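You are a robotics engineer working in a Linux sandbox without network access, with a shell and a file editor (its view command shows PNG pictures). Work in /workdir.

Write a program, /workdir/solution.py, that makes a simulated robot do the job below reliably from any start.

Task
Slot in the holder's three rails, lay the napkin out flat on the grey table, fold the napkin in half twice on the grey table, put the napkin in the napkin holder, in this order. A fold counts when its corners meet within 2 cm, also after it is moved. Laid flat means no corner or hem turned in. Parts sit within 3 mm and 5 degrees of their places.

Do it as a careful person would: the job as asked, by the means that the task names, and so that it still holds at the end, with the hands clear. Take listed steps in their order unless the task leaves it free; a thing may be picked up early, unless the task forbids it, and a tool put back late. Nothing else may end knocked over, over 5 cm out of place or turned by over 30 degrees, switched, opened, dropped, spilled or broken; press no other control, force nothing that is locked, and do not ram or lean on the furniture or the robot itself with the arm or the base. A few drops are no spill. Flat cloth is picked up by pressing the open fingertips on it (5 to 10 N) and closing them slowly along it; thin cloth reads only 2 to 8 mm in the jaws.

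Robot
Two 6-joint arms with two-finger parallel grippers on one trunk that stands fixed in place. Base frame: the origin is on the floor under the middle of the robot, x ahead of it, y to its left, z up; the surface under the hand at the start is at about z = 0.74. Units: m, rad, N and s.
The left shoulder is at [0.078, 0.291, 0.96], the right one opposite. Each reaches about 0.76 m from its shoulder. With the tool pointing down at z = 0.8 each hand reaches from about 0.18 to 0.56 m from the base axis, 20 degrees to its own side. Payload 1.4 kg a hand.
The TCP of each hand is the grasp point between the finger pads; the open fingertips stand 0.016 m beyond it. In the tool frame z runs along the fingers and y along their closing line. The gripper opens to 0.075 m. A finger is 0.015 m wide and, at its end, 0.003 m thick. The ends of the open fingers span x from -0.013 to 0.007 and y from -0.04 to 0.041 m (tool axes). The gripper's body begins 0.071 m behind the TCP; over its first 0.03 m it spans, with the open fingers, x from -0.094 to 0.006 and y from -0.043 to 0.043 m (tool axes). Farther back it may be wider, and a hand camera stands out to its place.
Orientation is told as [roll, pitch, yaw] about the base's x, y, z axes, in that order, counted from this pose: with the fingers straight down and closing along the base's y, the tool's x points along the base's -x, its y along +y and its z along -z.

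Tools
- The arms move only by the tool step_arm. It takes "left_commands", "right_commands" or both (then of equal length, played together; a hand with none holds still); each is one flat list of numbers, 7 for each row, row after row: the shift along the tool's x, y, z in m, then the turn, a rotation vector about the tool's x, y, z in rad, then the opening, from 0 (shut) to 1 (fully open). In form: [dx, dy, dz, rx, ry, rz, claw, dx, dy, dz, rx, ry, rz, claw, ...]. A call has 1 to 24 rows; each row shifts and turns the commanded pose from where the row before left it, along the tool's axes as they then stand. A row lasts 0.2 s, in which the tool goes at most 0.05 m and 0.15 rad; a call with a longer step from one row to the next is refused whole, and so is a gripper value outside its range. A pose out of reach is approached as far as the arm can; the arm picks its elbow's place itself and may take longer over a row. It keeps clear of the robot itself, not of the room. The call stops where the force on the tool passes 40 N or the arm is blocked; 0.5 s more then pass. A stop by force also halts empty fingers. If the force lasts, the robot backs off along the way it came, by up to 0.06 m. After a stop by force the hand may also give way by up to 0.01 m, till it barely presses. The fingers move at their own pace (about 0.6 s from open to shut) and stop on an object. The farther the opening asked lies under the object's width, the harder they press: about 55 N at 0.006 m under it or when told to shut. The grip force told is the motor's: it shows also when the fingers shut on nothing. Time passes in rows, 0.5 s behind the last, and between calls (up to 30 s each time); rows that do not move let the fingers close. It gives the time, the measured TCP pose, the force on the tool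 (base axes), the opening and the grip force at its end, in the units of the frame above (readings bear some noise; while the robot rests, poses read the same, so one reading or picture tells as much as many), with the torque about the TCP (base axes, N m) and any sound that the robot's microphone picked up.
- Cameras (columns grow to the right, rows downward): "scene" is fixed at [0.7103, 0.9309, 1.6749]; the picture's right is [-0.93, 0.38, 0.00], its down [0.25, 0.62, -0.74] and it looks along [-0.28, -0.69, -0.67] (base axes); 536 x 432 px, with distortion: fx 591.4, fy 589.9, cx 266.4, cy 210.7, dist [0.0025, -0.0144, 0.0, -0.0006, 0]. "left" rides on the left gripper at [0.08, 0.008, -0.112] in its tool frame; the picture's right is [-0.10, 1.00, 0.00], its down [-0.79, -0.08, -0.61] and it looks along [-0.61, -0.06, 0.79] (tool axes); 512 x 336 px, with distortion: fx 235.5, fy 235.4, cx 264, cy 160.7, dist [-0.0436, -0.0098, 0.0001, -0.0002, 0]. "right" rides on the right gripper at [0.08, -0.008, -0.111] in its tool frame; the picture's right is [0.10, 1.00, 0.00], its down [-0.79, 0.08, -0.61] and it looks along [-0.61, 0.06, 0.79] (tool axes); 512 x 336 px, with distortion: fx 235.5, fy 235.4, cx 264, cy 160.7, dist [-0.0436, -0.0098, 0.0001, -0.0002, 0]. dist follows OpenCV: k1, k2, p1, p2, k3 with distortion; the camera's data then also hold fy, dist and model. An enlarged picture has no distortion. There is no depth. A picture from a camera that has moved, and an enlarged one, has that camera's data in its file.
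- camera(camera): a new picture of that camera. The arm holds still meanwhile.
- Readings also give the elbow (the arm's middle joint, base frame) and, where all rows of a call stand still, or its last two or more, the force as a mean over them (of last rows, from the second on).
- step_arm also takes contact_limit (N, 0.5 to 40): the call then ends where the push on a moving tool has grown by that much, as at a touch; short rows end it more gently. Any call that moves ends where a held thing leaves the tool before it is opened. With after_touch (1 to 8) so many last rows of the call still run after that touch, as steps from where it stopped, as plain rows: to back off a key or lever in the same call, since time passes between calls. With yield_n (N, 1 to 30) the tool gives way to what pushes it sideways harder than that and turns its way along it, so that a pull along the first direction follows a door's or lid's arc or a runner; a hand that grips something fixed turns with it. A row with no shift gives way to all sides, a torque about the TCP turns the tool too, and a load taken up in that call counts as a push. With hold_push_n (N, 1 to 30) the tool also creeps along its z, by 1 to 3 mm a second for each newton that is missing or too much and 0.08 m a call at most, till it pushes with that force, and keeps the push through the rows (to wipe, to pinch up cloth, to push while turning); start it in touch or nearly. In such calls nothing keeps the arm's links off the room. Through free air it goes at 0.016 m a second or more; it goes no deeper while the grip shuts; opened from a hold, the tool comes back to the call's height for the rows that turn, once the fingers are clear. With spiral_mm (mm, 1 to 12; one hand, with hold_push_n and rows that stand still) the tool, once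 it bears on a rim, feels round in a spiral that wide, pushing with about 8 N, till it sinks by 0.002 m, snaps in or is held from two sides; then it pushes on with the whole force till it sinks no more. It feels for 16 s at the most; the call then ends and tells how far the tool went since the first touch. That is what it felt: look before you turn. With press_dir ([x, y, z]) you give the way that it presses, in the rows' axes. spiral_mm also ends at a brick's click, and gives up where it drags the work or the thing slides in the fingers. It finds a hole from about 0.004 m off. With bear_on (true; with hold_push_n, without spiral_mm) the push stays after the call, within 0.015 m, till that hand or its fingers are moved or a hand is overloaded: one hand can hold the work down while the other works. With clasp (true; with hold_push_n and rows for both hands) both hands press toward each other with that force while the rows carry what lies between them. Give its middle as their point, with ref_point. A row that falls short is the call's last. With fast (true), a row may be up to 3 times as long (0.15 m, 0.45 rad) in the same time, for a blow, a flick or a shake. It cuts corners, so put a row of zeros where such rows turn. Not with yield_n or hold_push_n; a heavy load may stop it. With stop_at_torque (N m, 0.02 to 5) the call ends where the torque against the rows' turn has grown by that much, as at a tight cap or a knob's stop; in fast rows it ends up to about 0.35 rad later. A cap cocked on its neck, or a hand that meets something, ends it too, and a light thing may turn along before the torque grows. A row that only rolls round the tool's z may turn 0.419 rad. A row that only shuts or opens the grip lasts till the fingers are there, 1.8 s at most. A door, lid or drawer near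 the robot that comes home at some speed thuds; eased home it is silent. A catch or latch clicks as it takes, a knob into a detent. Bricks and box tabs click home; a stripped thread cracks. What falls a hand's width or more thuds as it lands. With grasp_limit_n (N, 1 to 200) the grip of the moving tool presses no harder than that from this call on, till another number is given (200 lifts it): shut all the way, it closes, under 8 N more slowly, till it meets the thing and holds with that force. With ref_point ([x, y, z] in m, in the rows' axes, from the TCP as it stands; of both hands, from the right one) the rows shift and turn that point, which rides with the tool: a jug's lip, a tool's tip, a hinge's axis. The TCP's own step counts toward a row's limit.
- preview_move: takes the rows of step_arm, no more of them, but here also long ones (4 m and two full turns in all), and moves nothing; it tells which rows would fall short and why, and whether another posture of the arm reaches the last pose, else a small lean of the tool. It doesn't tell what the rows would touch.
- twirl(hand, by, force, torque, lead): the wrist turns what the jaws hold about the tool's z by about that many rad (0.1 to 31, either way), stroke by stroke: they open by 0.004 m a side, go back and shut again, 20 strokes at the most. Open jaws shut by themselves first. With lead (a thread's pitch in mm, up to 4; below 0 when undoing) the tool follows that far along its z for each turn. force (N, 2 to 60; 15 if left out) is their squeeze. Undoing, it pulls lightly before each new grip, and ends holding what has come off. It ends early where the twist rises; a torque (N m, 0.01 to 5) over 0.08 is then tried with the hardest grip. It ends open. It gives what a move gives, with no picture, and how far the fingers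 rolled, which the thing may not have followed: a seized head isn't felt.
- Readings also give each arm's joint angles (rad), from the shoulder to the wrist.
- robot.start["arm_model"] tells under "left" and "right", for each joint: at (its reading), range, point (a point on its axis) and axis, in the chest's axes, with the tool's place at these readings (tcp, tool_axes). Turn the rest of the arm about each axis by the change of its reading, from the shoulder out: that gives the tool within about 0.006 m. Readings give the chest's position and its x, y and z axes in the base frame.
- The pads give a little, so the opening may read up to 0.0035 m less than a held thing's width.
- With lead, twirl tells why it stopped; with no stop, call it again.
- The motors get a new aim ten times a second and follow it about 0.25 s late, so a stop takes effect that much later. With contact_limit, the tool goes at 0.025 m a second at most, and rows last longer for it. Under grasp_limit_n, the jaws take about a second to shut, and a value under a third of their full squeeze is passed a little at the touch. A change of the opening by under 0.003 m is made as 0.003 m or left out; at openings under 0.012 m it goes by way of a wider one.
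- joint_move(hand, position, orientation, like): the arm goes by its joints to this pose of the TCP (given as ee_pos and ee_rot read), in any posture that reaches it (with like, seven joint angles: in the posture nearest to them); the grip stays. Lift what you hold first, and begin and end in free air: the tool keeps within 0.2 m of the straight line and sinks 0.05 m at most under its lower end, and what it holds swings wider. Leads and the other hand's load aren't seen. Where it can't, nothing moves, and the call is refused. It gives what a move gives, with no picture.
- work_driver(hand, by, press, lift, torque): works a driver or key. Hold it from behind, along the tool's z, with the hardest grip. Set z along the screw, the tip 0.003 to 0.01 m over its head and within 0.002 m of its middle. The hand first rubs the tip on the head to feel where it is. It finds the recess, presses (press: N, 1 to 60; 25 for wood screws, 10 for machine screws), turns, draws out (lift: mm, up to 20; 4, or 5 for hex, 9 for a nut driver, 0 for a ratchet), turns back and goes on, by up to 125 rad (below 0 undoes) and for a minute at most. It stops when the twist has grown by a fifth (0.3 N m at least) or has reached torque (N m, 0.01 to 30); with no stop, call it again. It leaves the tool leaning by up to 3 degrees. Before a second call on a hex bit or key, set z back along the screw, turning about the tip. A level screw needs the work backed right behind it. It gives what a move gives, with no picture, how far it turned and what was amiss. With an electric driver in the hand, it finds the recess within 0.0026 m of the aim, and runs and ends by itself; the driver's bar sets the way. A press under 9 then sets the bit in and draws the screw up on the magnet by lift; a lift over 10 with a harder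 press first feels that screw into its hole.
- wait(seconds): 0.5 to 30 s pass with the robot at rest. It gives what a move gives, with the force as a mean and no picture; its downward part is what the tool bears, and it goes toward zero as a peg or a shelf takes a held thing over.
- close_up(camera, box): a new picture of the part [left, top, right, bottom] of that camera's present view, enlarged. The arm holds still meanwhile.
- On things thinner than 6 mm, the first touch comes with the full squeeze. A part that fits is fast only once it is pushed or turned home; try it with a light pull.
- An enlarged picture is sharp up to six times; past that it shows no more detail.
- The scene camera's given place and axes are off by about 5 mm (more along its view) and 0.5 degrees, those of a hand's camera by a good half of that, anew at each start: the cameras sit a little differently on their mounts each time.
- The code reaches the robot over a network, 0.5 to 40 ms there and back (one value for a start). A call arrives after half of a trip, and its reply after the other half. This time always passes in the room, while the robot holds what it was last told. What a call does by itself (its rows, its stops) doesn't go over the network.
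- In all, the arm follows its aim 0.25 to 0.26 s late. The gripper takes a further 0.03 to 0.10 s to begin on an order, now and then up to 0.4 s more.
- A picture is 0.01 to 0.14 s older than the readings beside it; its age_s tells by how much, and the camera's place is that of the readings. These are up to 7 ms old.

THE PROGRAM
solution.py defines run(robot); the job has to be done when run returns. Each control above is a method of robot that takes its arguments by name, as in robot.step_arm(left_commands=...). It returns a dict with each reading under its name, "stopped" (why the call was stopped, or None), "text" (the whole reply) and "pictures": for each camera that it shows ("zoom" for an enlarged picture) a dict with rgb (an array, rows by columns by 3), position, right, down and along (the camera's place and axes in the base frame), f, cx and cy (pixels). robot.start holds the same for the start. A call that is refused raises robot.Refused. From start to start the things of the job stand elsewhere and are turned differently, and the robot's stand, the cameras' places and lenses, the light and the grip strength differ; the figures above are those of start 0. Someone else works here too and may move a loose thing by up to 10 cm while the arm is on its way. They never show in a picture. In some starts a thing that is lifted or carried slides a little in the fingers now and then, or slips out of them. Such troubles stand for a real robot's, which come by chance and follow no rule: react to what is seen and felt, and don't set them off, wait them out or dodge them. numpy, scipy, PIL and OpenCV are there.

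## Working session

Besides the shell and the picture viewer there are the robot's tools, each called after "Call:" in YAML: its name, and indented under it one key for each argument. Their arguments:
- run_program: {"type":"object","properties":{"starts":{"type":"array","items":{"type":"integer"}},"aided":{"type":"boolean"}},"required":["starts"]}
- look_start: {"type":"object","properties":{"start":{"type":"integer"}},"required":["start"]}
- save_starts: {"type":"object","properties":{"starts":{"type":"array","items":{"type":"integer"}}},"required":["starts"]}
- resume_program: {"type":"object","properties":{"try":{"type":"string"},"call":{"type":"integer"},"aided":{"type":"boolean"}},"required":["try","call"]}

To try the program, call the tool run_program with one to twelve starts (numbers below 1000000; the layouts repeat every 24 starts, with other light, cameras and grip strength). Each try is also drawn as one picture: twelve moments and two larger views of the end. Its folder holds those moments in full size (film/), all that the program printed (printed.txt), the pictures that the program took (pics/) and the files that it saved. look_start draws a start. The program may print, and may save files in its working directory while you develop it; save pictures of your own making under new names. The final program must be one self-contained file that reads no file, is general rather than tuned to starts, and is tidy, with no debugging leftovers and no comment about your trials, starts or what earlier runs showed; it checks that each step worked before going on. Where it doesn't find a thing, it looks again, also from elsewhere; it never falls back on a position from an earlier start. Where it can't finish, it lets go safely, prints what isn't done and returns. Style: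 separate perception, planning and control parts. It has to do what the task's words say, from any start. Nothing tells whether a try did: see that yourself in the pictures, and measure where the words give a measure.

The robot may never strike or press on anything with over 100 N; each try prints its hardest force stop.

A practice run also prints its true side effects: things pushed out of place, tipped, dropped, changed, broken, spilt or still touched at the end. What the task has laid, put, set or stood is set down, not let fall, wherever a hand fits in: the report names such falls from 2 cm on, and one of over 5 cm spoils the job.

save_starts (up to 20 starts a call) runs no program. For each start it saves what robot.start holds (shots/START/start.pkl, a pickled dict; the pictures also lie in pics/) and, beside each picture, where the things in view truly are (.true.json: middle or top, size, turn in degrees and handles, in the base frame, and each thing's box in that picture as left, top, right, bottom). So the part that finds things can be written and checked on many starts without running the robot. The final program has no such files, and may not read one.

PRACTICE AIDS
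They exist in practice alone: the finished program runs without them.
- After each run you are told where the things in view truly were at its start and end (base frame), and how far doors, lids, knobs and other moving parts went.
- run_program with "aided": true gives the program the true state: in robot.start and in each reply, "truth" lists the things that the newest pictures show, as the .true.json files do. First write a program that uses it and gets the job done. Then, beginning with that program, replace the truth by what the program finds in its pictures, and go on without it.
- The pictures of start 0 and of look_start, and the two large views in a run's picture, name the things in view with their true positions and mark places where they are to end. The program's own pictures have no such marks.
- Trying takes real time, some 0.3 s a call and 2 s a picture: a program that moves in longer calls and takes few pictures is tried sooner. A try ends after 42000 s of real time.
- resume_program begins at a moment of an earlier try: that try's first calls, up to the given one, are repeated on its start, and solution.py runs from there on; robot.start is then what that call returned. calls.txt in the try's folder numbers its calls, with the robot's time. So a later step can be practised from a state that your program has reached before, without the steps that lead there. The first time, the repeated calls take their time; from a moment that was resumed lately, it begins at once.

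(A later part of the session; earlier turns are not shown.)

Call:
run_program:
  starts: [264,265,266,267,268,270,271,272,274,276,278,279]
  aided: true

```text
start 264: the program ran to its end; ended at 1756 s after 1131 calls; force stops 0; side effects: none; picture: runs/126_start264/film.png
truly, at the start (base frame, m): rhinestone rail middle [0.286, 0.281, 0.752], turned -99.0 degrees; rhinestone rail middle [0.338, 0.253, 0.752], turned 87.0 degrees; rhinestone rail middle [0.372, 0.257, 0.752], turned -89.0 degrees; napkin middle [0.458, -0.135, 0.755], its own corners [[0.472, -0.083, 0.741], [0.554, -0.101, 0.756], [0.523, -0.224, 0.741], [0.333, -0.131, 0.741]], 37% lying open; grey table top [0.595, -0.02, 0.74], turned -90.0 degrees; napkin holder top [0.54, 0.255, 0.748], turned -90.0 degrees; napkin holder middle [0.54, 0.255, 0.766], turned -90.0 degrees; little drawer middle [0.344, 0.505, 0.755], turned -90.0 degrees; little drawer middle [0.499, 0.465, 0.755], turned -90.0 degrees
truly, at the end (base frame, m): rhinestone rail middle [0.539, 0.141, 0.76], turned -180.0 degrees; rhinestone rail middle [0.538, 0.37, 0.76], turned -180.0 degrees; rhinestone rail middle [0.654, 0.256, 0.76], turned -90.0 degrees; napkin middle [0.531, 0.25, 0.751], its own corners [[0.454, 0.168, 0.753], [0.454, 0.183, 0.754], [0.449, 0.177, 0.749], [0.447, 0.17, 0.749]], 27% lying open; grey table top [0.595, -0.02, 0.74], turned -90.0 degrees; napkin holder top [0.54, 0.256, 0.748], turned -90.0 degrees; little drawer middle [0.344, 0.505, 0.755], turned -90.0 degrees; red tape gun middle [0.449, -0.526, 0.769], turned 10.0 degrees; little drawer middle [0.344, 0.63, 0.755], turned -90.0 degrees; little drawer middle [0.499, 0.465, 0.755], turned -90.0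 degrees; chest top middle [0.505, 0.608, 0.755], turned -90.0 degrees; napkin holder middle [0.54, 0.256, 0.766], turned -90.0 degrees; brown carton left bottom flap middle [0.358, -0.715, 0.748], turned to 0.0 degrees (shut 90.0, open 0.0); brown carton front bottom flap middle [0.354, -0.74, 0.742], turned to 0.0 degrees (shut 90.0, open 0.0); brown carton left wall middle [0.445, -0.715, 0.748], turned to 2.0 degrees (shut 90.0, open 0.0); brown carton middle [0.445, -0.74, 0.742], turned -90.0 degrees
truly, parts that move: brown carton left wall turns from 90 (shut) to 0 (open) degrees: 2 at the start, 2 to 2 on the way, 2 at the end; brown carton left top flap turns from 90 (shut) to 0 (open) degrees: 0 at the start, 0 to 0 on the way, 0 at the end; brown carton left bottom flap turns from 90 (shut) to 0 (open) degrees: 0 at the start, 0 to 0 on the way, 0 at the end; brown carton front bottom flap turns from 90 (shut) to 0 (open) degrees: 0 at the start, 0 to 0 on the way, 0 at the end; brown carton front top flap turns from 90 (shut) to 0 (open) degrees: 0 at the start, 0 to 0 on the way, 0 at the end
Done: the rails are slotted in and the folded napkin lies in the holder.

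start 265: the program ran to its end; ended at 874 s after 553 calls; force stops 0; side effects: none; picture: runs/126_start265/film.png
truly, at the start (base frame, m): rhinestone rail middle [0.287, 0.23, 0.752], turned -85.0 degrees; rhinestone rail middle [0.336, 0.361, 0.752], turned -96.0 degrees; rhinestone rail middle [0.384, 0.341, 0.752], turned -88.0 degrees; napkin middle [0.424, -0.054, 0.756], its own corners [[0.466, -0.03, 0.741], [0.476, -0.049, 0.758], [0.451, -0.188, 0.741], [0.314, -0.009, 0.741]], 33% lying open; grey table top [0.595, 0.03, 0.74], turned -90.0 degrees; napkin holder top [0.54, 0.305, 0.748], turned -90.0 degrees; napkin holder middle [0.54, 0.305, 0.766], turned -90.0 degrees; little drawer middle [0.344, 0.555, 0.755], turned -90.0 degrees; little drawer middle [0.499, 0.515, 0.755], turned -90.0 degrees; little drawer middle [0.344, 0.68, 0.755], turned -90.0 degrees
truly, at the end (base frame, m): rhinestone rail middle [0.539, 0.19, 0.76], turned 0.0 degrees; rhinestone rail middle [0.539, 0.42, 0.76], turned 180.0 degrees; rhinestone rail middle [0.655, 0.306, 0.76], turned 90.0 degrees; napkin middle [0.536, 0.306, 0.751], its own corners [[0.458, 0.233, 0.754], [0.457, 0.224, 0.753], [0.457, 0.233, 0.75], [0.454, 0.233, 0.749]], 26% lying open; grey table top [0.595, 0.03, 0.74], turned -90.0 degrees; napkin holder top [0.54, 0.305, 0.748], turned -90.0 degrees; little drawer middle [0.344, 0.555, 0.755], turned -90.0 degrees; red tape gun middle [0.449, -0.476, 0.769], turned 10.0 degrees; little drawer middle [0.499, 0.515, 0.755], turned -90.0 degrees; brown carton left bottom flap middle [0.358, -0.665, 0.748], turned to 0.0 degrees (shut 90.0, open 0.0); little drawer middle [0.344, 0.68, 0.755], turned -90.0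 degrees; napkin holder middle [0.54, 0.305, 0.766], turned -90.0 degrees; brown carton front bottom flap middle [0.354, -0.69, 0.742], turned to 0.0 degrees (shut 90.0, open 0.0); brown carton left wall middle [0.445, -0.665, 0.748], turned to 2.0 degrees (shut 90.0, open 0.0); brown carton middle [0.445, -0.69, 0.742], turned -90.0 degrees; chest top middle [0.505, 0.658, 0.755], turned -90.0 degrees
truly, parts that move: brown carton left bottom flap turns from 90 (shut) to 0 (open) degrees: 0 at the start, 0 to 0 on the way, 0 at the end; brown carton front bottom flap turns from 90 (shut) to 0 (open) degrees: 0 at the start, 0 to 0 on the way, 0 at the end; brown carton left wall turns from 90 (shut) to 0 (open) degrees: 2 at the start, 2 to 2 on the way, 2 at the end; brown carton left top flap turns from 90 (shut) to 0 (open) degrees: 0 at the start, 0 to 0 on the way, 0 at the end; brown carton front top flap turns from 90 (shut) to 0 (open) degrees: 0 at the start, 0 to 0 on the way, 0 at the end
Done: the rails are slotted in and the folded napkin lies in the holder.

start 266: the program ran to its end; ended at 789 s after 530 calls; force stops 0; side effects: none; picture: runs/126_start266/film.png
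truly, at the start (base frame, m): rhinestone rail middle [0.294, 0.263, 0.752], turned -86.0 degrees; rhinestone rail middle [0.34, 0.225, 0.752], turned -86.0 degrees; rhinestone rail middle [0.379, 0.228, 0.752], turned -91.0 degrees; napkin middle [0.462, -0.142, 0.756], its own corners [[0.494, -0.1, 0.741], [0.538, -0.132, 0.757], [0.489, -0.286, 0.741], [0.357, -0.078, 0.741]], 32% lying open; grey table top [0.595, -0.07, 0.74], turned -90.0 degrees; napkin holder top [0.54, 0.205, 0.748], turned -90.0 degrees; napkin holder middle [0.54, 0.205, 0.766], turned -90.0 degrees; little drawer middle [0.344, 0.455, 0.755], turned -90.0 degrees; little drawer middle [0.499, 0.415, 0.755], turned -90.0 degrees; little drawer middle [0.344, 0.58, 0.755], turned -90.0 degrees
truly, at the end (base frame, m): rhinestone rail middle [0.539, 0.091, 0.76], turned 0.0 degrees; rhinestone rail middle [0.538, 0.321, 0.76], turned 0.0 degrees; rhinestone rail middle [0.654, 0.207, 0.76], turned -90.0 degrees; napkin middle [0.526, 0.202, 0.751], its own corners [[0.448, 0.126, 0.749], [0.447, 0.127, 0.749], [0.444, 0.127, 0.759], [0.444, 0.126, 0.751]], 26% lying open; grey table top [0.595, -0.07, 0.74], turned -90.0 degrees; napkin holder top [0.539, 0.206, 0.748], turned -90.0 degrees; little drawer middle [0.344, 0.455, 0.755], turned -90.0 degrees; little drawer middle [0.344, 0.58, 0.755], turned -90.0 degrees; little drawer middle [0.499, 0.415, 0.755], turned -90.0 degrees; red tape gun middle [0.449, -0.576, 0.769], turned 10.0 degrees; chest top middle [0.505, 0.558, 0.755], turned -90.0 degrees; napkin holder middle [0.539, 0.206, 0.766], turned -90.0 degrees; brown carton left bottom flap middle [0.358, -0.765, 0.748], turned to 0.0 degrees (shut 90.0, open 0.0);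 chest base middle [0.495, 0.73, 0.812], turned -90.0 degrees; brown carton left wall middle [0.445, -0.765, 0.748], turned to 2.0 degrees (shut 90.0, open 0.0); brown carton front bottom flap middle [0.354, -0.79, 0.742], turned to 0.0 degrees (shut 90.0, open 0.0)
truly, parts that move: brown carton left wall turns from 90 (shut) to 0 (open) degrees: 2 at the start, 2 to 2 on the way, 2 at the end; brown carton left bottom flap turns from 90 (shut) to 0 (open) degrees: 0 at the start, 0 to 0 on the way, 0 at the end; brown carton front bottom flap turns from 90 (shut) to 0 (open) degrees: 0 at the start, 0 to 0 on the way, 0 at the end
Done: the rails are slotted in and the folded napkin lies in the holder.

start 267: the program ran to its end; ended at 719 s after 482 calls; force stops 0; side effects: none; picture: runs/126_start267/film.png
truly, at the start (base frame, m): rhinestone rail middle [0.255, 0.262, 0.752], turned -94.0 degrees; rhinestone rail middle [0.207, 0.322, 0.752], turned 90.0 degrees; rhinestone rail middle [0.297, 0.345, 0.752], turned 89.0 degrees; napkin middle [0.425, -0.049, 0.754], its own corners [[0.468, -0.017, 0.741], [0.518, -0.084, 0.741], [0.45, -0.183, 0.741], [0.315, 0.034, 0.741]], 36% lying open; grey table top [0.545, 0.03, 0.74], turned -90.0 degrees; napkin holder top [0.49, 0.305, 0.748], turned -90.0 degrees; napkin holder middle [0.49, 0.305, 0.766], turned -90.0 degrees; little drawer middle [0.449, 0.515, 0.755], turned -90.0 degrees; little drawer middle [0.294, 0.555, 0.755], turned -90.0 degrees
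truly, at the end (base frame, m): rhinestone rail middle [0.488, 0.42, 0.76], turned 0.0 degrees; rhinestone rail middle [0.489, 0.191, 0.76], turned 0.0 degrees; rhinestone rail middle [0.605, 0.306, 0.76], turned -90.0 degrees; napkin middle [0.479, 0.288, 0.751], its own corners [[0.404, 0.206, 0.751], [0.404, 0.208, 0.749], [0.405, 0.205, 0.749], [0.404, 0.204, 0.75]], 25% lying open; grey table top [0.545, 0.03, 0.74], turned -90.0 degrees; napkin holder top [0.489, 0.305, 0.748], turned -90.0 degrees; red tape gun middle [0.399, -0.476, 0.769], turned 10.0 degrees; little drawer middle [0.294, 0.555, 0.755], turned -90.0 degrees; little drawer middle [0.449, 0.515, 0.755], turned -90.0 degrees; napkin holder middle [0.489, 0.305, 0.766], turned -90.0 degrees; brown carton left bottom flap middle [0.308, -0.665, 0.748], turned to 0.0 degrees (shut 90.0, open 0.0); little drawer middle [0.294, 0.68, 0.755], turned -90.0 degrees; brown carton left wall middle [0.395, -0.665, 0.748], turned to 2.0 degrees (shut 90.0, open 0.0); brown carton front bottom flap middle [0.304, -0.69, 0.742], turned to 0.0 degrees (shut 90.0, open 0.0); chest top middle [0.455, 0.658, 0.755], turned -90.0 degrees; brown carton middle [0.395, -0.69, 0.742], turned -90.0 degrees
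truly, parts that move: brown carton left bottom flap turns from 90 (shut) to 0 (open) degrees: 0 at the start, 0 to 0 on the way, 0 at the end; brown carton left wall turns from 90 (shut) to 0 (open) degrees: 2 at the start, 2 to 2 on the way, 2 at the end; brown carton front bottom flap turns from 90 (shut) to 0 (open) degrees: 0 at the start, 0 to 0 on the way, 0 at the end; brown carton left top flap turns from 90 (shut) to 0 (open) degrees: 0 at the start, 0 to 0 on the way, 0 at the end; brown carton front top flap turns from 90 (shut) to 0 (open) degrees: 0 at the start, 0 to 0 on the way, 0 at the end
Done: the rails are slotted in and the folded napkin lies in the holder.

start 268: the program ran to its end; ended at 1644 s after 1049 calls; force stops 0; side effects: none; picture: runs/126_start268/film.png
truly, at the start (base frame, m): rhinestone rail middle [0.3, 0.164, 0.752], turned -93.0 degrees; rhinestone rail middle [0.338, 0.188, 0.752], turned -92.0 degrees; rhinestone rail middle [0.381, 0.176, 0.752], turned -94.0 degrees; napkin middle [0.415, -0.202, 0.757], its own corners [[0.457, -0.169, 0.741], [0.469, -0.221, 0.79], [0.443, -0.327, 0.741], [0.331, -0.13, 0.741]], 30% lying open; grey table top [0.595, -0.07, 0.74], turned -90.0 degrees; napkin holder top [0.54, 0.205, 0.748], turned -90.0 degrees; little drawer middle [0.344, 0.455, 0.755], turned -90.0 degrees; little drawer middle [0.344, 0.58, 0.755], turned -90.0 degrees; little drawer middle [0.499, 0.415, 0.755], turned -90.0 degrees; chest top middle [0.505, 0.558, 0.755], turned -90.0 degrees; chest base middle [0.495, 0.73, 0.812], turned -90.0 degrees; pearl cap middle [0.305, 0.83, 0.753], turned -90.0 degrees; pearl cap middle [0.355, 0.83, 0.753], turned -90.0 degrees
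truly, at the end (base frame, m): rhinestone rail middle [0.541, 0.091, 0.76], turned 0.0 degrees; rhinestone rail middle [0.538, 0.321, 0.76], turned 0.0 degrees; rhinestone rail middle [0.655, 0.206, 0.76], turned -90.0 degrees; napkin middle [0.523, 0.204, 0.752], its own corners [[0.441, 0.132, 0.757], [0.44, 0.137, 0.755], [0.444, 0.121, 0.755], [0.441, 0.134, 0.752]], 26% lying open; grey table top [0.595, -0.07, 0.74], turned -90.0 degrees; napkin holder top [0.539, 0.206, 0.748], turned -90.0 degrees; little drawer middle [0.344, 0.455, 0.755], turned -90.0 degrees; little drawer middle [0.344, 0.58, 0.755], turned -90.0 degrees; little drawer middle [0.499, 0.415, 0.755], turned -90.0 degrees; red tape gun middle [0.449, -0.576, 0.769], turned 10.0 degrees; chest top middle [0.505, 0.558, 0.755], turned -90.0 degrees; napkin holder middle [0.539, 0.206, 0.766], turned -90.0 degrees; brown carton left bottom flap middle [0.358, -0.765, 0.748], turned to 0.0 degrees (shut 90.0, open 0.0); chest base middle [0.495, 0.73, 0.812], turned -90.0 degrees; brown carton left wall middle [0.445, -0.765, 0.748], turned to 2.0 degrees (shut 90.0, open 0.0); brown carton front bottom flap middle [0.354, -0.79, 0.742], turned to 0.0 degrees (shut 90.0, open 0.0)
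truly, parts that move: brown carton left bottom flap turns from 90 (shut) to 0 (open) degrees: 0 at the start, 0 to 0 on the way, 0 at the end; brown carton left wall turns from 90 (shut) to 0 (open) degrees: 2 at the start, 2 to 2 on the way, 2 at the end; brown carton front bottom flap turns from 90 (shut) to 0 (open) degrees: 0 at the start, 0 to 0 on the way, 0 at the end; brown carton left top flap turns from 90 (shut) to 0 (open) degrees: 0 at the start, 0 to 0 on the way, 0 at the end
Done: the rails are slotted in and the folded napkin lies in the holder.

start 270: the program ran to its end; ended at 1118 s after 708 calls; force stops 0; side effects: none; picture: runs/126_start270/film.png
truly, at the start (base frame, m): rhinestone rail middle [0.229, 0.191, 0.752], turned 97.0 degrees; rhinestone rail middle [0.286, 0.133, 0.752], turned -93.0 degrees; rhinestone rail middle [0.339, 0.021, 0.752], turned -90.0 degrees; napkin middle [0.435, -0.24, 0.757], its own corners [[0.47, -0.215, 0.741], [0.519, -0.275, 0.741], [0.443, -0.365, 0.741], [0.34, -0.149, 0.742]], 32% lying open; grey table top [0.545, -0.17, 0.74], turned -90.0 degrees; napkin holder top [0.49, 0.105, 0.748], turned -90.0 degrees; napkin holder middle [0.49, 0.105, 0.766], turned -90.0 degrees; little drawer middle [0.294, 0.355, 0.755], turned -90.0 degrees; little drawer middle [0.449, 0.315, 0.755], turned -90.0 degrees
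truly, at the end (base frame, m): rhinestone rail middle [0.49, -0.009, 0.76], turned -180.0 degrees; rhinestone rail middle [0.488, 0.222, 0.76], turned 0.0 degrees; rhinestone rail middle [0.604, 0.107, 0.76], turned -90.0 degrees; napkin middle [0.473, 0.107, 0.754], its own corners [[0.387, 0.039, 0.749], [0.386, 0.048, 0.749], [0.385, 0.051, 0.749], [0.387, 0.038, 0.749]], 25% lying open; grey table top [0.545, -0.17, 0.74], turned -90.0 degrees; napkin holder top [0.489, 0.106, 0.748], turned -90.0 degrees; little drawer middle [0.294, 0.48, 0.755], turned -90.0 degrees; little drawer middle [0.294, 0.355, 0.755], turned -90.0 degrees; chest top middle [0.455, 0.458, 0.755], turned -90.0 degrees; little drawer middle [0.449, 0.315, 0.755], turned -90.0 degrees; chest base middle [0.445, 0.63, 0.812], turned -90.0 degrees; red tape gun middle [0.399, -0.676, 0.769], turned 10.0 degrees; chest leaflet middle [0.694, 0.48, 0.873], turned -90.0 degrees; napkin holder middle [0.489, 0.106, 0.766], turned -90.0 degrees
truly, parts that move: brown carton left wall turns from 90 (shut) to 0 (open) degrees: 2 at the start, 2 to 2 on the way, 2 at the end; brown carton left top flap turns from 90 (shut) to 0 (open) degrees: 0 at the start, 0 to 0 on the way, 0 at the end
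Done: the rails are slotted in and the folded napkin lies in the holder.

start 271: the program ran to its end; ended at 2254 s after 1391 calls; force stops 0; side effects: napkin is still touched; picture: runs/126_start271/film.png
truly, at the start (base frame, m): rhinestone rail middle [0.203, 0.166, 0.752], turned -91.0 degrees; rhinestone rail middle [0.236, 0.188, 0.752], turned -92.0 degrees; rhinestone rail middle [0.274, 0.16, 0.752], turned -93.0 degrees; napkin middle [0.356, -0.144, 0.757], its own corners [[0.411, -0.12, 0.741], [0.461, -0.184, 0.754], [0.333, -0.252, 0.746], [0.279, -0.039, 0.741]], 34% lying open; grey table top [0.495, -0.07, 0.74], turned -90.0 degrees; napkin holder top [0.44, 0.205, 0.748], turned -90.0 degrees; napkin holder middle [0.44, 0.205, 0.766], turned -90.0 degrees; little drawer middle [0.399, 0.415, 0.755], turned -90.0 degrees; little drawer middle [0.244, 0.455, 0.755], turned -90.0 degrees; chest top middle [0.405, 0.558, 0.755], turned -90.0 degrees
truly, at the end (base frame, m): rhinestone rail middle [0.439, 0.091, 0.76], turned 0.0 degrees; rhinestone rail middle [0.438, 0.321, 0.76], turned 0.0 degrees; rhinestone rail middle [0.554, 0.205, 0.76], turned -90.0 degrees; napkin middle [0.477, -0.148, 0.745], its own corners [[0.391, 0.004, 0.749], [0.627, -0.209, 0.768], [0.661, -0.152, 0.747], [0.372, -0.025, 0.741]], 50% lying open; grey table top [0.495, -0.07, 0.74], turned -90.0 degrees; napkin holder middle [0.439, 0.205, 0.766], turned -90.0 degrees; red tape gun middle [0.349, -0.576, 0.769], turned 10.0 degrees
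truly, parts that move: brown carton left top flap turns from 90 (shut) to 0 (open) degrees: 0 at the start, 0 to 0 on the way, 0 at the end; brown carton left bottom flap turns from 90 (shut) to 0 (open) degrees: 0 at the start, 0 to 0 on the way, 0 at the end; brown carton left wall turns from 90 (shut) to 0 (open) degrees: 2 at the start, 2 to 2 on the way, 2 at the end; brown carton front top flap turns from 90 (shut) to 0 (open) degrees: 0 at the start, 0 to 0 on the way, 0 at the end

start 272: the program ran to its end; ended at 616 s after 421 calls; force stops 0; side effects: none; picture: runs/126_start272/film.png
truly, at the start (base frame, m): rhinestone rail middle [0.228, 0.154, 0.752], turned -89.0 degrees; rhinestone rail middle [0.267, 0.079, 0.752], turned -87.0 degrees; rhinestone rail middle [0.306, 0.007, 0.752], turned -88.0 degrees; napkin middle [0.447, -0.193, 0.756], its own corners [[0.462, -0.139, 0.741], [0.539, -0.176, 0.741], [0.497, -0.276, 0.741], [0.325, -0.155, 0.741]], 33% lying open; grey table top [0.545, -0.12, 0.74], turned -90.0 degrees; napkin holder top [0.49, 0.155, 0.748], turned -90.0 degrees; napkin holder middle [0.49, 0.155, 0.766], turned -90.0 degrees; little drawer middle [0.294, 0.405, 0.755], turned -90.0 degrees; little drawer middle [0.449, 0.365, 0.755], turned -90.0 degrees
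truly, at the end (base frame, m): rhinestone rail middle [0.489, 0.042, 0.76], turned 0.0 degrees; rhinestone rail middle [0.487, 0.272, 0.76], turned 1.0 degrees; rhinestone rail middle [0.604, 0.158, 0.76], turned -90.0 degrees; napkin middle [0.479, 0.155, 0.751], its own corners [[0.398, 0.075, 0.75], [0.397, 0.085, 0.749], [0.393, 0.084, 0.749], [0.402, 0.076, 0.751]], 26% lying open; grey table top [0.545, -0.12, 0.74], turned -90.0 degrees; napkin holder top [0.489, 0.156, 0.748], turned -90.0 degrees; little drawer middle [0.294, 0.405, 0.755], turned -90.0 degrees; little drawer middle [0.294, 0.53, 0.755], turned -90.0 degrees; little drawer middle [0.449, 0.365, 0.755], turned -90.0 degrees; chest top middle [0.455, 0.508, 0.755], turned -90.0 degrees; red tape gun middle [0.399, -0.626, 0.769], turned 10.0 degrees; chest base middle [0.445, 0.68, 0.812], turned -90.0 degrees; napkin holder middle [0.489, 0.156, 0.766], turned -90.0 degrees; chest leaflet middle [0.694, 0.53, 0.873], turned -90.0 degrees
truly, parts that move: brown carton left bottom flap turns from 90 (shut) to 0 (open) degrees: 0 at the start, 0 to 0 on the way, 0 at the end
Done: the rails are slotted in and the folded napkin lies in the holder.

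start 274: the program ran to its end; ended at 1973 s after 1231 calls; force stops 0; side effects: napkin is still touched; picture: runs/126_start274/film.png
truly, at the start (base frame, m): rhinestone rail middle [0.191, 0.121, 0.752], turned -86.0 degrees; rhinestone rail middle [0.231, 0.157, 0.752], turned -89.0 degrees; rhinestone rail middle [0.271, 0.047, 0.752], turned -91.0 degrees; napkin middle [0.432, -0.236, 0.757], its own corners [[0.458, -0.188, 0.741], [0.526, -0.21, 0.751], [0.45, -0.307, 0.751], [0.31, -0.251, 0.741]], 33% lying open; grey table top [0.495, -0.12, 0.74], turned -90.0 degrees; napkin holder top [0.44, 0.155, 0.748], turned -90.0 degrees; napkin holder middle [0.44, 0.155, 0.766], turned -90.0 degrees; little drawer middle [0.399, 0.365, 0.755], turned -90.0 degrees; little drawer middle [0.244, 0.405, 0.755], turned -90.0 degrees; chest top middle [0.405, 0.508, 0.755], turned -90.0 degrees
truly, at the end (base frame, m): rhinestone rail middle [0.439, 0.041, 0.76], turned 0.0 degrees; rhinestone rail middle [0.437, 0.271, 0.76], turned 0.0 degrees; rhinestone rail middle [0.553, 0.156, 0.76], turned -90.0 degrees; napkin middle [0.309, 0.005, 0.984], its own corners [[0.268, 0.035, 0.782], [0.345, -0.006, 0.938], [0.384, -0.033, 1.183], [0.341, 0.011, 0.87]], 12% lying open; grey table top [0.495, -0.12, 0.74], turned -90.0 degrees; napkin holder top [0.439, 0.156, 0.748], turned -90.0 degrees; little drawer middle [0.244, 0.405, 0.755], turned -90.0 degrees; little drawer middle [0.399, 0.365, 0.755], turned -90.0 degrees; little drawer middle [0.244, 0.53, 0.755], turned -90.0 degrees; chest top middle [0.405, 0.508, 0.755], turned -90.0 degrees; chest base middle [0.395, 0.68, 0.812], turned -90.0 degrees; napkin holder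 middle [0.439, 0.156, 0.766], turned -90.0 degrees; chest leaflet middle [0.644, 0.53, 0.873], turned -90.0 degrees; pearl cap middle [0.255, 0.78, 0.753], turned -90.0 degrees
truly, parts that move: brown carton left bottom flap turns from 90 (shut) to 0 (open) degrees: 0 at the start, 0 to 0 on the way, 0 at the end; brown carton left wall turns from 90 (shut) to 0 (open) degrees: 2 at the start, 2 to 2 on the way, 2 at the end; brown carton left top flap turns from 90 (shut) to 0 (open) degrees: 0 at the start, 0 to 0 on the way, 0 at the end

start 276: the program ran to its end; ended at 250 s after 157 calls; force stops 0; side effects: none; picture: runs/126_start276/film.png
truly, at the start (base frame, m): rhinestone rail middle [0.296, 0.217, 0.752], turned -94.0 degrees; rhinestone rail middle [0.351, 0.216, 0.752], turned -90.0 degrees; rhinestone rail middle [0.256, 0.222, 0.752], turned 88.0 degrees; napkin middle [0.469, -0.188, 0.756], its own corners [[0.496, -0.141, 0.741], [0.572, -0.163, 0.755], [0.533, -0.271, 0.741], [0.351, -0.172, 0.741]], 31% lying open; grey table top [0.595, -0.02, 0.74], turned -90.0 degrees; napkin holder top [0.54, 0.255, 0.748], turned -90.0 degrees; napkin holder middle [0.54, 0.255, 0.766], turned -90.0 degrees; little drawer middle [0.499, 0.465, 0.755], turned -90.0 degrees; little drawer middle [0.344, 0.505, 0.755], turned -90.0 degrees
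truly, at the end (base frame, m): rhinestone rail middle [0.539, 0.37, 0.76], turned 0.0 degrees; rhinestone rail middle [0.485, 0.243, 0.754], turned -92.0 degrees; rhinestone rail middle [0.655, 0.256, 0.76], turned 90.0 degrees; napkin middle [0.469, -0.188, 0.756], its own corners [[0.496, -0.141, 0.741], [0.572, -0.163, 0.755], [0.533, -0.271, 0.741], [0.351, -0.172, 0.741]], 31% lying open; grey table top [0.595, -0.02, 0.74], turned -90.0 degrees; napkin holder top [0.54, 0.255, 0.748], turned -90.0 degrees; little drawer middle [0.344, 0.505, 0.755], turned -90.0 degrees; red tape gun middle [0.449, -0.526, 0.769], turned 10.0 degrees; little drawer middle [0.344, 0.63, 0.755], turned -90.0 degrees; little drawer middle [0.499, 0.465, 0.755], turned -90.0 degrees; chest top middle [0.505, 0.608, 0.755], turned -90.0 degrees; brown carton left bottom flap middle [0.358, -0.715, 0.748], turned to 0.0 degrees (shut 90.0, open 0.0); napkin holder middle [0.54, 0.255, 0.766], turned -90.0 degrees; brown carton front bottom flap middle [0.354, -0.74, 0.742], turned to 0.0 degrees (shut 90.0, open 0.0); brown carton left wall middle [0.445, -0.715, 0.748], turned to 2.0 degrees (shut 90.0, open 0.0); brown carton middle [0.445, -0.74, 0.742], turned -90.0 degrees
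truly, parts that move: brown carton left bottom flap turns from 90 (shut) to 0 (open) degrees: 0 at the start, 0 to 0 on the way, 0 at the end; brown carton front bottom flap turns from 90 (shut) to 0 (open) degrees: 0 at the start, 0 to 0 on the way, 0 at the end; brown carton left wall turns from 90 (shut) to 0 (open) degrees: 2 at the start, 2 to 2 on the way, 2 at the end; brown carton left top flap turns from 90 (shut) to 0 (open) degrees: 0 at the start, 0 to 0 on the way, 0 at the end
Not done: a rail was not found.

start 278: the program ran to its end; ended at 1277 s after 868 calls; force stops 0; side effects: none; picture: runs/126_start278/film.png
truly, at the start (base frame, m): rhinestone rail middle [0.247, 0.337, 0.752], turned -85.0 degrees; rhinestone rail middle [0.286, 0.304, 0.752], turned -91.0 degrees; rhinestone rail middle [0.329, 0.334, 0.752], turned -96.0 degrees; napkin middle [0.494, -0.053, 0.756], its own corners [[0.527, -0.009, 0.741], [0.588, -0.065, 0.741], [0.495, -0.142, 0.743], [0.367, -0.024, 0.741]], 32% lying open; grey table top [0.545, 0.03, 0.74], turned -90.0 degrees; napkin holder top [0.49, 0.305, 0.748], turned -90.0 degrees; napkin holder middle [0.49, 0.305, 0.766], turned -90.0 degrees; little drawer middle [0.294, 0.555, 0.755], turned -90.0 degrees; little drawer middle [0.449, 0.515, 0.755], turned -90.0 degrees
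truly, at the end (base frame, m): rhinestone rail middle [0.489, 0.19, 0.76], turned -180.0 degrees; rhinestone rail middle [0.489, 0.42, 0.76], turned -180.0 degrees; rhinestone rail middle [0.604, 0.306, 0.76], turned 90.0 degrees; napkin middle [0.472, 0.295, 0.752], its own corners [[0.399, 0.209, 0.75], [0.391, 0.222, 0.749], [0.39, 0.219, 0.755], [0.392, 0.248, 0.75]], 25% lying open; grey table top [0.545, 0.03, 0.74], turned -90.0 degrees; napkin holder top [0.49, 0.305, 0.748], turned -90.0 degrees; little drawer middle [0.294, 0.555, 0.755], turned -90.0 degrees; red tape gun middle [0.399, -0.476, 0.769], turned 10.0 degrees; little drawer middle [0.449, 0.515, 0.755], turned -90.0 degrees; napkin holder middle [0.49, 0.305, 0.766], turned -90.0 degrees; brown carton left bottom flap middle [0.308, -0.665, 0.748], turned to 0.0 degrees (shut 90.0, open 0.0); little drawer middle [0.294, 0.68, 0.755], turned -90.0 degrees; brown carton left wall middle [0.395, -0.665, 0.748], turned to 2.0 degrees (shut 90.0, open 0.0); brown carton front bottom flap middle [0.304, -0.69, 0.742], turned to 0.0 degrees (shut 90.0, open 0.0); chest top middle [0.455, 0.658, 0.755], turned -90.0 degrees; brown carton middle [0.395, -0.69, 0.742], turned -90.0 degrees
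truly, parts that move: brown carton left wall turns from 90 (shut) to 0 (open) degrees: 2 at the start, 2 to 2 on the way, 2 at the end; brown carton left top flap turns from 90 (shut) to 0 (open) degrees: 0 at the start, 0 to 0 on the way, 0 at the end; brown carton left bottom flap turns from 90 (shut) to 0 (open) degrees: 0 at the start, 0 to 0 on the way, 0 at the end; brown carton front bottom flap turns from 90 (shut) to 0 (open) degrees: 0 at the start, 0 to 0 on the way, 0 at the end; brown carton front top flap turns from 90 (shut) to 0 (open) degrees: 0 at the start, 0 to 0 on the way, 0 at the end
Done: the rails are slotted in and the folded napkin lies in the holder.

start 279: the program ran to its end; ended at 779 s after 531 calls; force stops 0; side effects: none; picture: runs/126_start279/film.png
truly, at the start (base frame, m): rhinestone rail middle [0.294, 0.213, 0.752], turned 87.0 degrees; rhinestone rail middle [0.337, 0.145, 0.752], turned -87.0 degrees; rhinestone rail middle [0.392, 0.243, 0.752], turned -90.0 degrees; napkin middle [0.465, -0.202, 0.759], its own corners [[0.488, -0.161, 0.741], [0.555, -0.208, 0.741], [0.455, -0.322, 0.741], [0.35, -0.16, 0.741]], 30% lying open; grey table top [0.595, -0.12, 0.74], turned -90.0 degrees; napkin holder top [0.54, 0.155, 0.748], turned -90.0 degrees; napkin holder middle [0.54, 0.155, 0.766], turned -90.0 degrees; little drawer middle [0.344, 0.405, 0.755], turned -90.0 degrees; little drawer middle [0.499, 0.365, 0.755], turned -90.0 degrees
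truly, at the end (base frame, m): rhinestone rail middle [0.539, 0.041, 0.76], turned -180.0 degrees; rhinestone rail middle [0.537, 0.271, 0.76], turned 0.0 degrees; rhinestone rail middle [0.653, 0.156, 0.76], turned -90.0 degrees; napkin middle [0.525, 0.15, 0.753], its own corners [[0.438, 0.079, 0.754], [0.438, 0.084, 0.749], [0.441, 0.083, 0.749], [0.438, 0.085, 0.75]], 24% lying open; grey table top [0.595, -0.12, 0.74], turned -90.0 degrees; napkin holder top [0.539, 0.156, 0.748], turned -90.0 degrees; little drawer middle [0.344, 0.405, 0.755], turned -90.0 degrees; little drawer middle [0.344, 0.53, 0.755], turned -90.0 degrees; little drawer middle [0.499, 0.365, 0.755], turned -90.0 degrees; chest top middle [0.505, 0.508, 0.755], turned -90.0 degrees; red tape gun middle [0.449, -0.626, 0.769], turned 10.0 degrees; chest base middle [0.495, 0.68, 0.812], turned -90.0 degrees; napkin holder middle [0.539, 0.156, 0.766], turned -90.0 degrees; pearl cap middle [0.305, 0.78, 0.753], turned -90.0 degrees; pearl cap middle [0.355, 0.78, 0.753], turned -90.0 degrees; grooved post middle [0.425, 0.805, 0.807], turned -90.0 degrees
truly, parts that move: brown carton left bottom flap turns from 90 (shut) to 0 (open) degrees: 0 at the start, 0 to 0 on the way, 0 at the end
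Done: the rails are slotted in and the folded napkin lies in the holder.
```

```bash
cd /workdir && python st.py '126_*'
```

```text
264:  >.37 | U:1 U:2 c0 a03 >.34 | U:- U:1 cd TOW >.41 | U:- c0 a0d >.68 | COMB >.95 | sh14 >.98 | FLAT@1368 sk11 pinchLR FOLD1 True m29 m23 m23 FOLD2 True >.26 | SLIDE >.26 | SLIDE >.26 | >.26 | t23/27 PUT False >.26 | U:- c3 a32 >.77 | COMB >.92 | >.94 | COMB >.95 | >.87 | SLIDE-SQUARE >.87 | COMB >.9 | >.91 | SLIDE-SQUARE >.94 | COMB >.96 | FLAT@2761 sk9 pinchLR FOLD1 True m11 FOLD2 True >.27 | SLIDE >.28 | SLIDE >.27 | >.27 | t5/17 >.27 | >.27 | t12/19 >.27 | SLIDE >.27 | >.27 | t5/18 >.27 | h13/16 st0.00 DONE [3460]
265:  >.33 | U:- ca a01 >.57 | COMB >.76 | >.76 | SLIDE >.75 | Tf*:d2 >.59 | COMB >.74 | SLIDE >.73 | SLIDE >.69 | Tf*:12 >.8 | COMB >.98 | FLAT@1158 sk4 pinchLR FOLD1 True m8 FOLD2 True >.26 | SLIDE >.26 | SLIDE >.26 | >.26 | t10/30 >.26 | h9/10 st0.00 DONE [1640]
266:  >.32 | U:- c0 a01 >.63 | COMB >.95 | >.94 | >.92 | COMB >.98 | sh-7 >.0 | sh-2 >.99 | FLAT@1059 sk-1 pinchLR FOLD1 True m5 FOLD2 True >.26 | SLIDE >.26 | SLIDE >.26 | >.26 | t5/31 >.26 | h5/11 st0.00 DONE [1551]
267:  >.36 | U:- c0 a01 >.55 | COMB >.68 | Tf*:32 >.85 | COMB >.0 | sh-4 >.0 | FLAT@927 sk5 pinchLR FOLD1 True m5 FOLD2 True >.26 | SLIDE >.26 | SLIDE >.26 | >.26 | t5/11 >.25 | h5/4 st0.00 DONE [1415]
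268:  >.3 | U:- c0 a01 >.33 | U:- c3 TOW >.39 | U:- cb a23 >.56 | U:- c2 a21 >.2 | U:0 U:b TAKE >.19 | U:d U:c c1 a10 >.56 | COMB >.89 | sh-10 >.93 | >.91 | COMB >.98 | >.89 | COMB >.98 | >.92 | COMB >.98 | sh-8 >.98 | Tf:12 >.81 | COMB >.99 | sh-17 >.97 | sh-3 >.97 | FLAT@2730 sk-4 pinchLR FOLD1 True !body m19 FOLD2 True >.26 | SLIDE >.26 | SLIDE >.26 | >.26 | t20/23 >.26 | h13/16 st0.00 DONE [3255]
270:  >.32 | U:- c0 TAKE TOW >.38 | U:- cd TAKE TOW >.26 | U:- cnone TOW >.33 | U:d c1 a1a >.24 | U:- U:a c2 a2b >.79 | COMB Tf:30 >.76 | COMB >.96 | >.94 | SLIDE-SQUARE >.95 | COMB >.97 | FLAT@1768 sk7 pinchLR FOLD1 True m9 FOLD2 True >.25 | SLIDE >.25 | SLIDE >.25 | >.25 | t5/12 >.25 | h5/13 st0.00 DONE [2239]
271:  >.34 | U:- c0 a01 >.89 | COMB >.98 | >.99 | sh-3 >.99 | sh-2 >.99 | COMB >.99 | FLAT@918 sk0 pinchLR pinchR FOLD1 True FOLD2 False >.51 | U:- c3 a3c >.72 | SLIDE-SQUARE >.68 | COMB >.64 | Tf*:a1 >.68 | COMB >.84 | >.84 | COMB >.83 | >.67 | COMB >.72 | T*:-a !other !joint >.69 | COMB >.99 | sh-9 >.0 | sh-4 >.0 | FLAT@2257 sk-3 pinchLR FOLD1 True FOLD2 False >.51 | U:- c0 a0- >.44 | U:- c2 a2b >.49 | U:3 ca a1c >.24 | U:d cb a1- >.34 | U:b c3 a3- >.41 | U:c c2 a2b >.71 | COMB >.96 | >.96 | sh12 >.96 | FLAT@4373 sk9 pinchLR FOLD1 True watchdog [4499]
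272:  >.33 | U:- c0 a01 >.85 | COMB >.0 | FLAT@719 sk5 pinchLR FOLD1 True m13 FOLD2 True >.25 | SLIDE >.25 | SLIDE >.25 | >.25 | t8/13 >.26 | h12/12 st0.00 DONE [1247]
274:  >.33 | U:c c0 a01 >.74 | COMB >.98 | FLAT@704 sk4 pinchLR FOLD1 True m42 m37 m37 FOLD2 False >.26 | U:- U:1 c- a12 >.38 | U:- U:- ca a0 TOW >.27 | U:a U:- cnone TOW >.21 | U:2 cnone TOW >.24 | U:d c0 a03 >.42 | U:- U:2 ca a0 TOW >.28 | U:- cnone TOW >.22 | U:3 U:2 c0 a3 TOW >.18 | U:2 U:c cnone TOW >.23 | U:1 U:d c2 a20 >.25 | U:- U:0 c2 a21 >.72 | COMB >.97 | FLAT@3874 sk9 pinchLR FOLD1 True FOLD2 False >.49 | U:- c0 a01 >.56 | COMB U:- watchdog [4499]
276:  HALT a rail was not found [340]
278:  >.32 | U:- c0 a01 >.81 | COMB >.97 | >.9 | COMB >.99 | sh-5 >.99 | FLAT@889 sk4 pinchLR pinchR FOLD1 True m37 FOLD2 False >.27 | U:- c0 a01 >.68 | COMB >.96 | >.89 | COMB >.96 | sh-7 >.98 | sh-3 >.99 | FLAT@1835 sk3 pinchLR FOLD1 True m12 FOLD2 True >.26 | SLIDE >.26 | SLIDE >.26 | SLIDE >.27 | >.27 | t12/40 >.25 | h15/40 st0.00 DONE [2401]
279:  >.3 | U:b cb TAKE TOW >.22 | U:b U:1 c3 a32 >.77 | COMB >.96 | sh-2 >.0 | FLAT@983 sk0 pinchLR FOLD1 True m7 FOLD2 True >.25 | SLIDE >.25 | SLIDE >.24 | >.24 | t10/11 >.24 | h5/7 st0.00 DONE [1513]
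```

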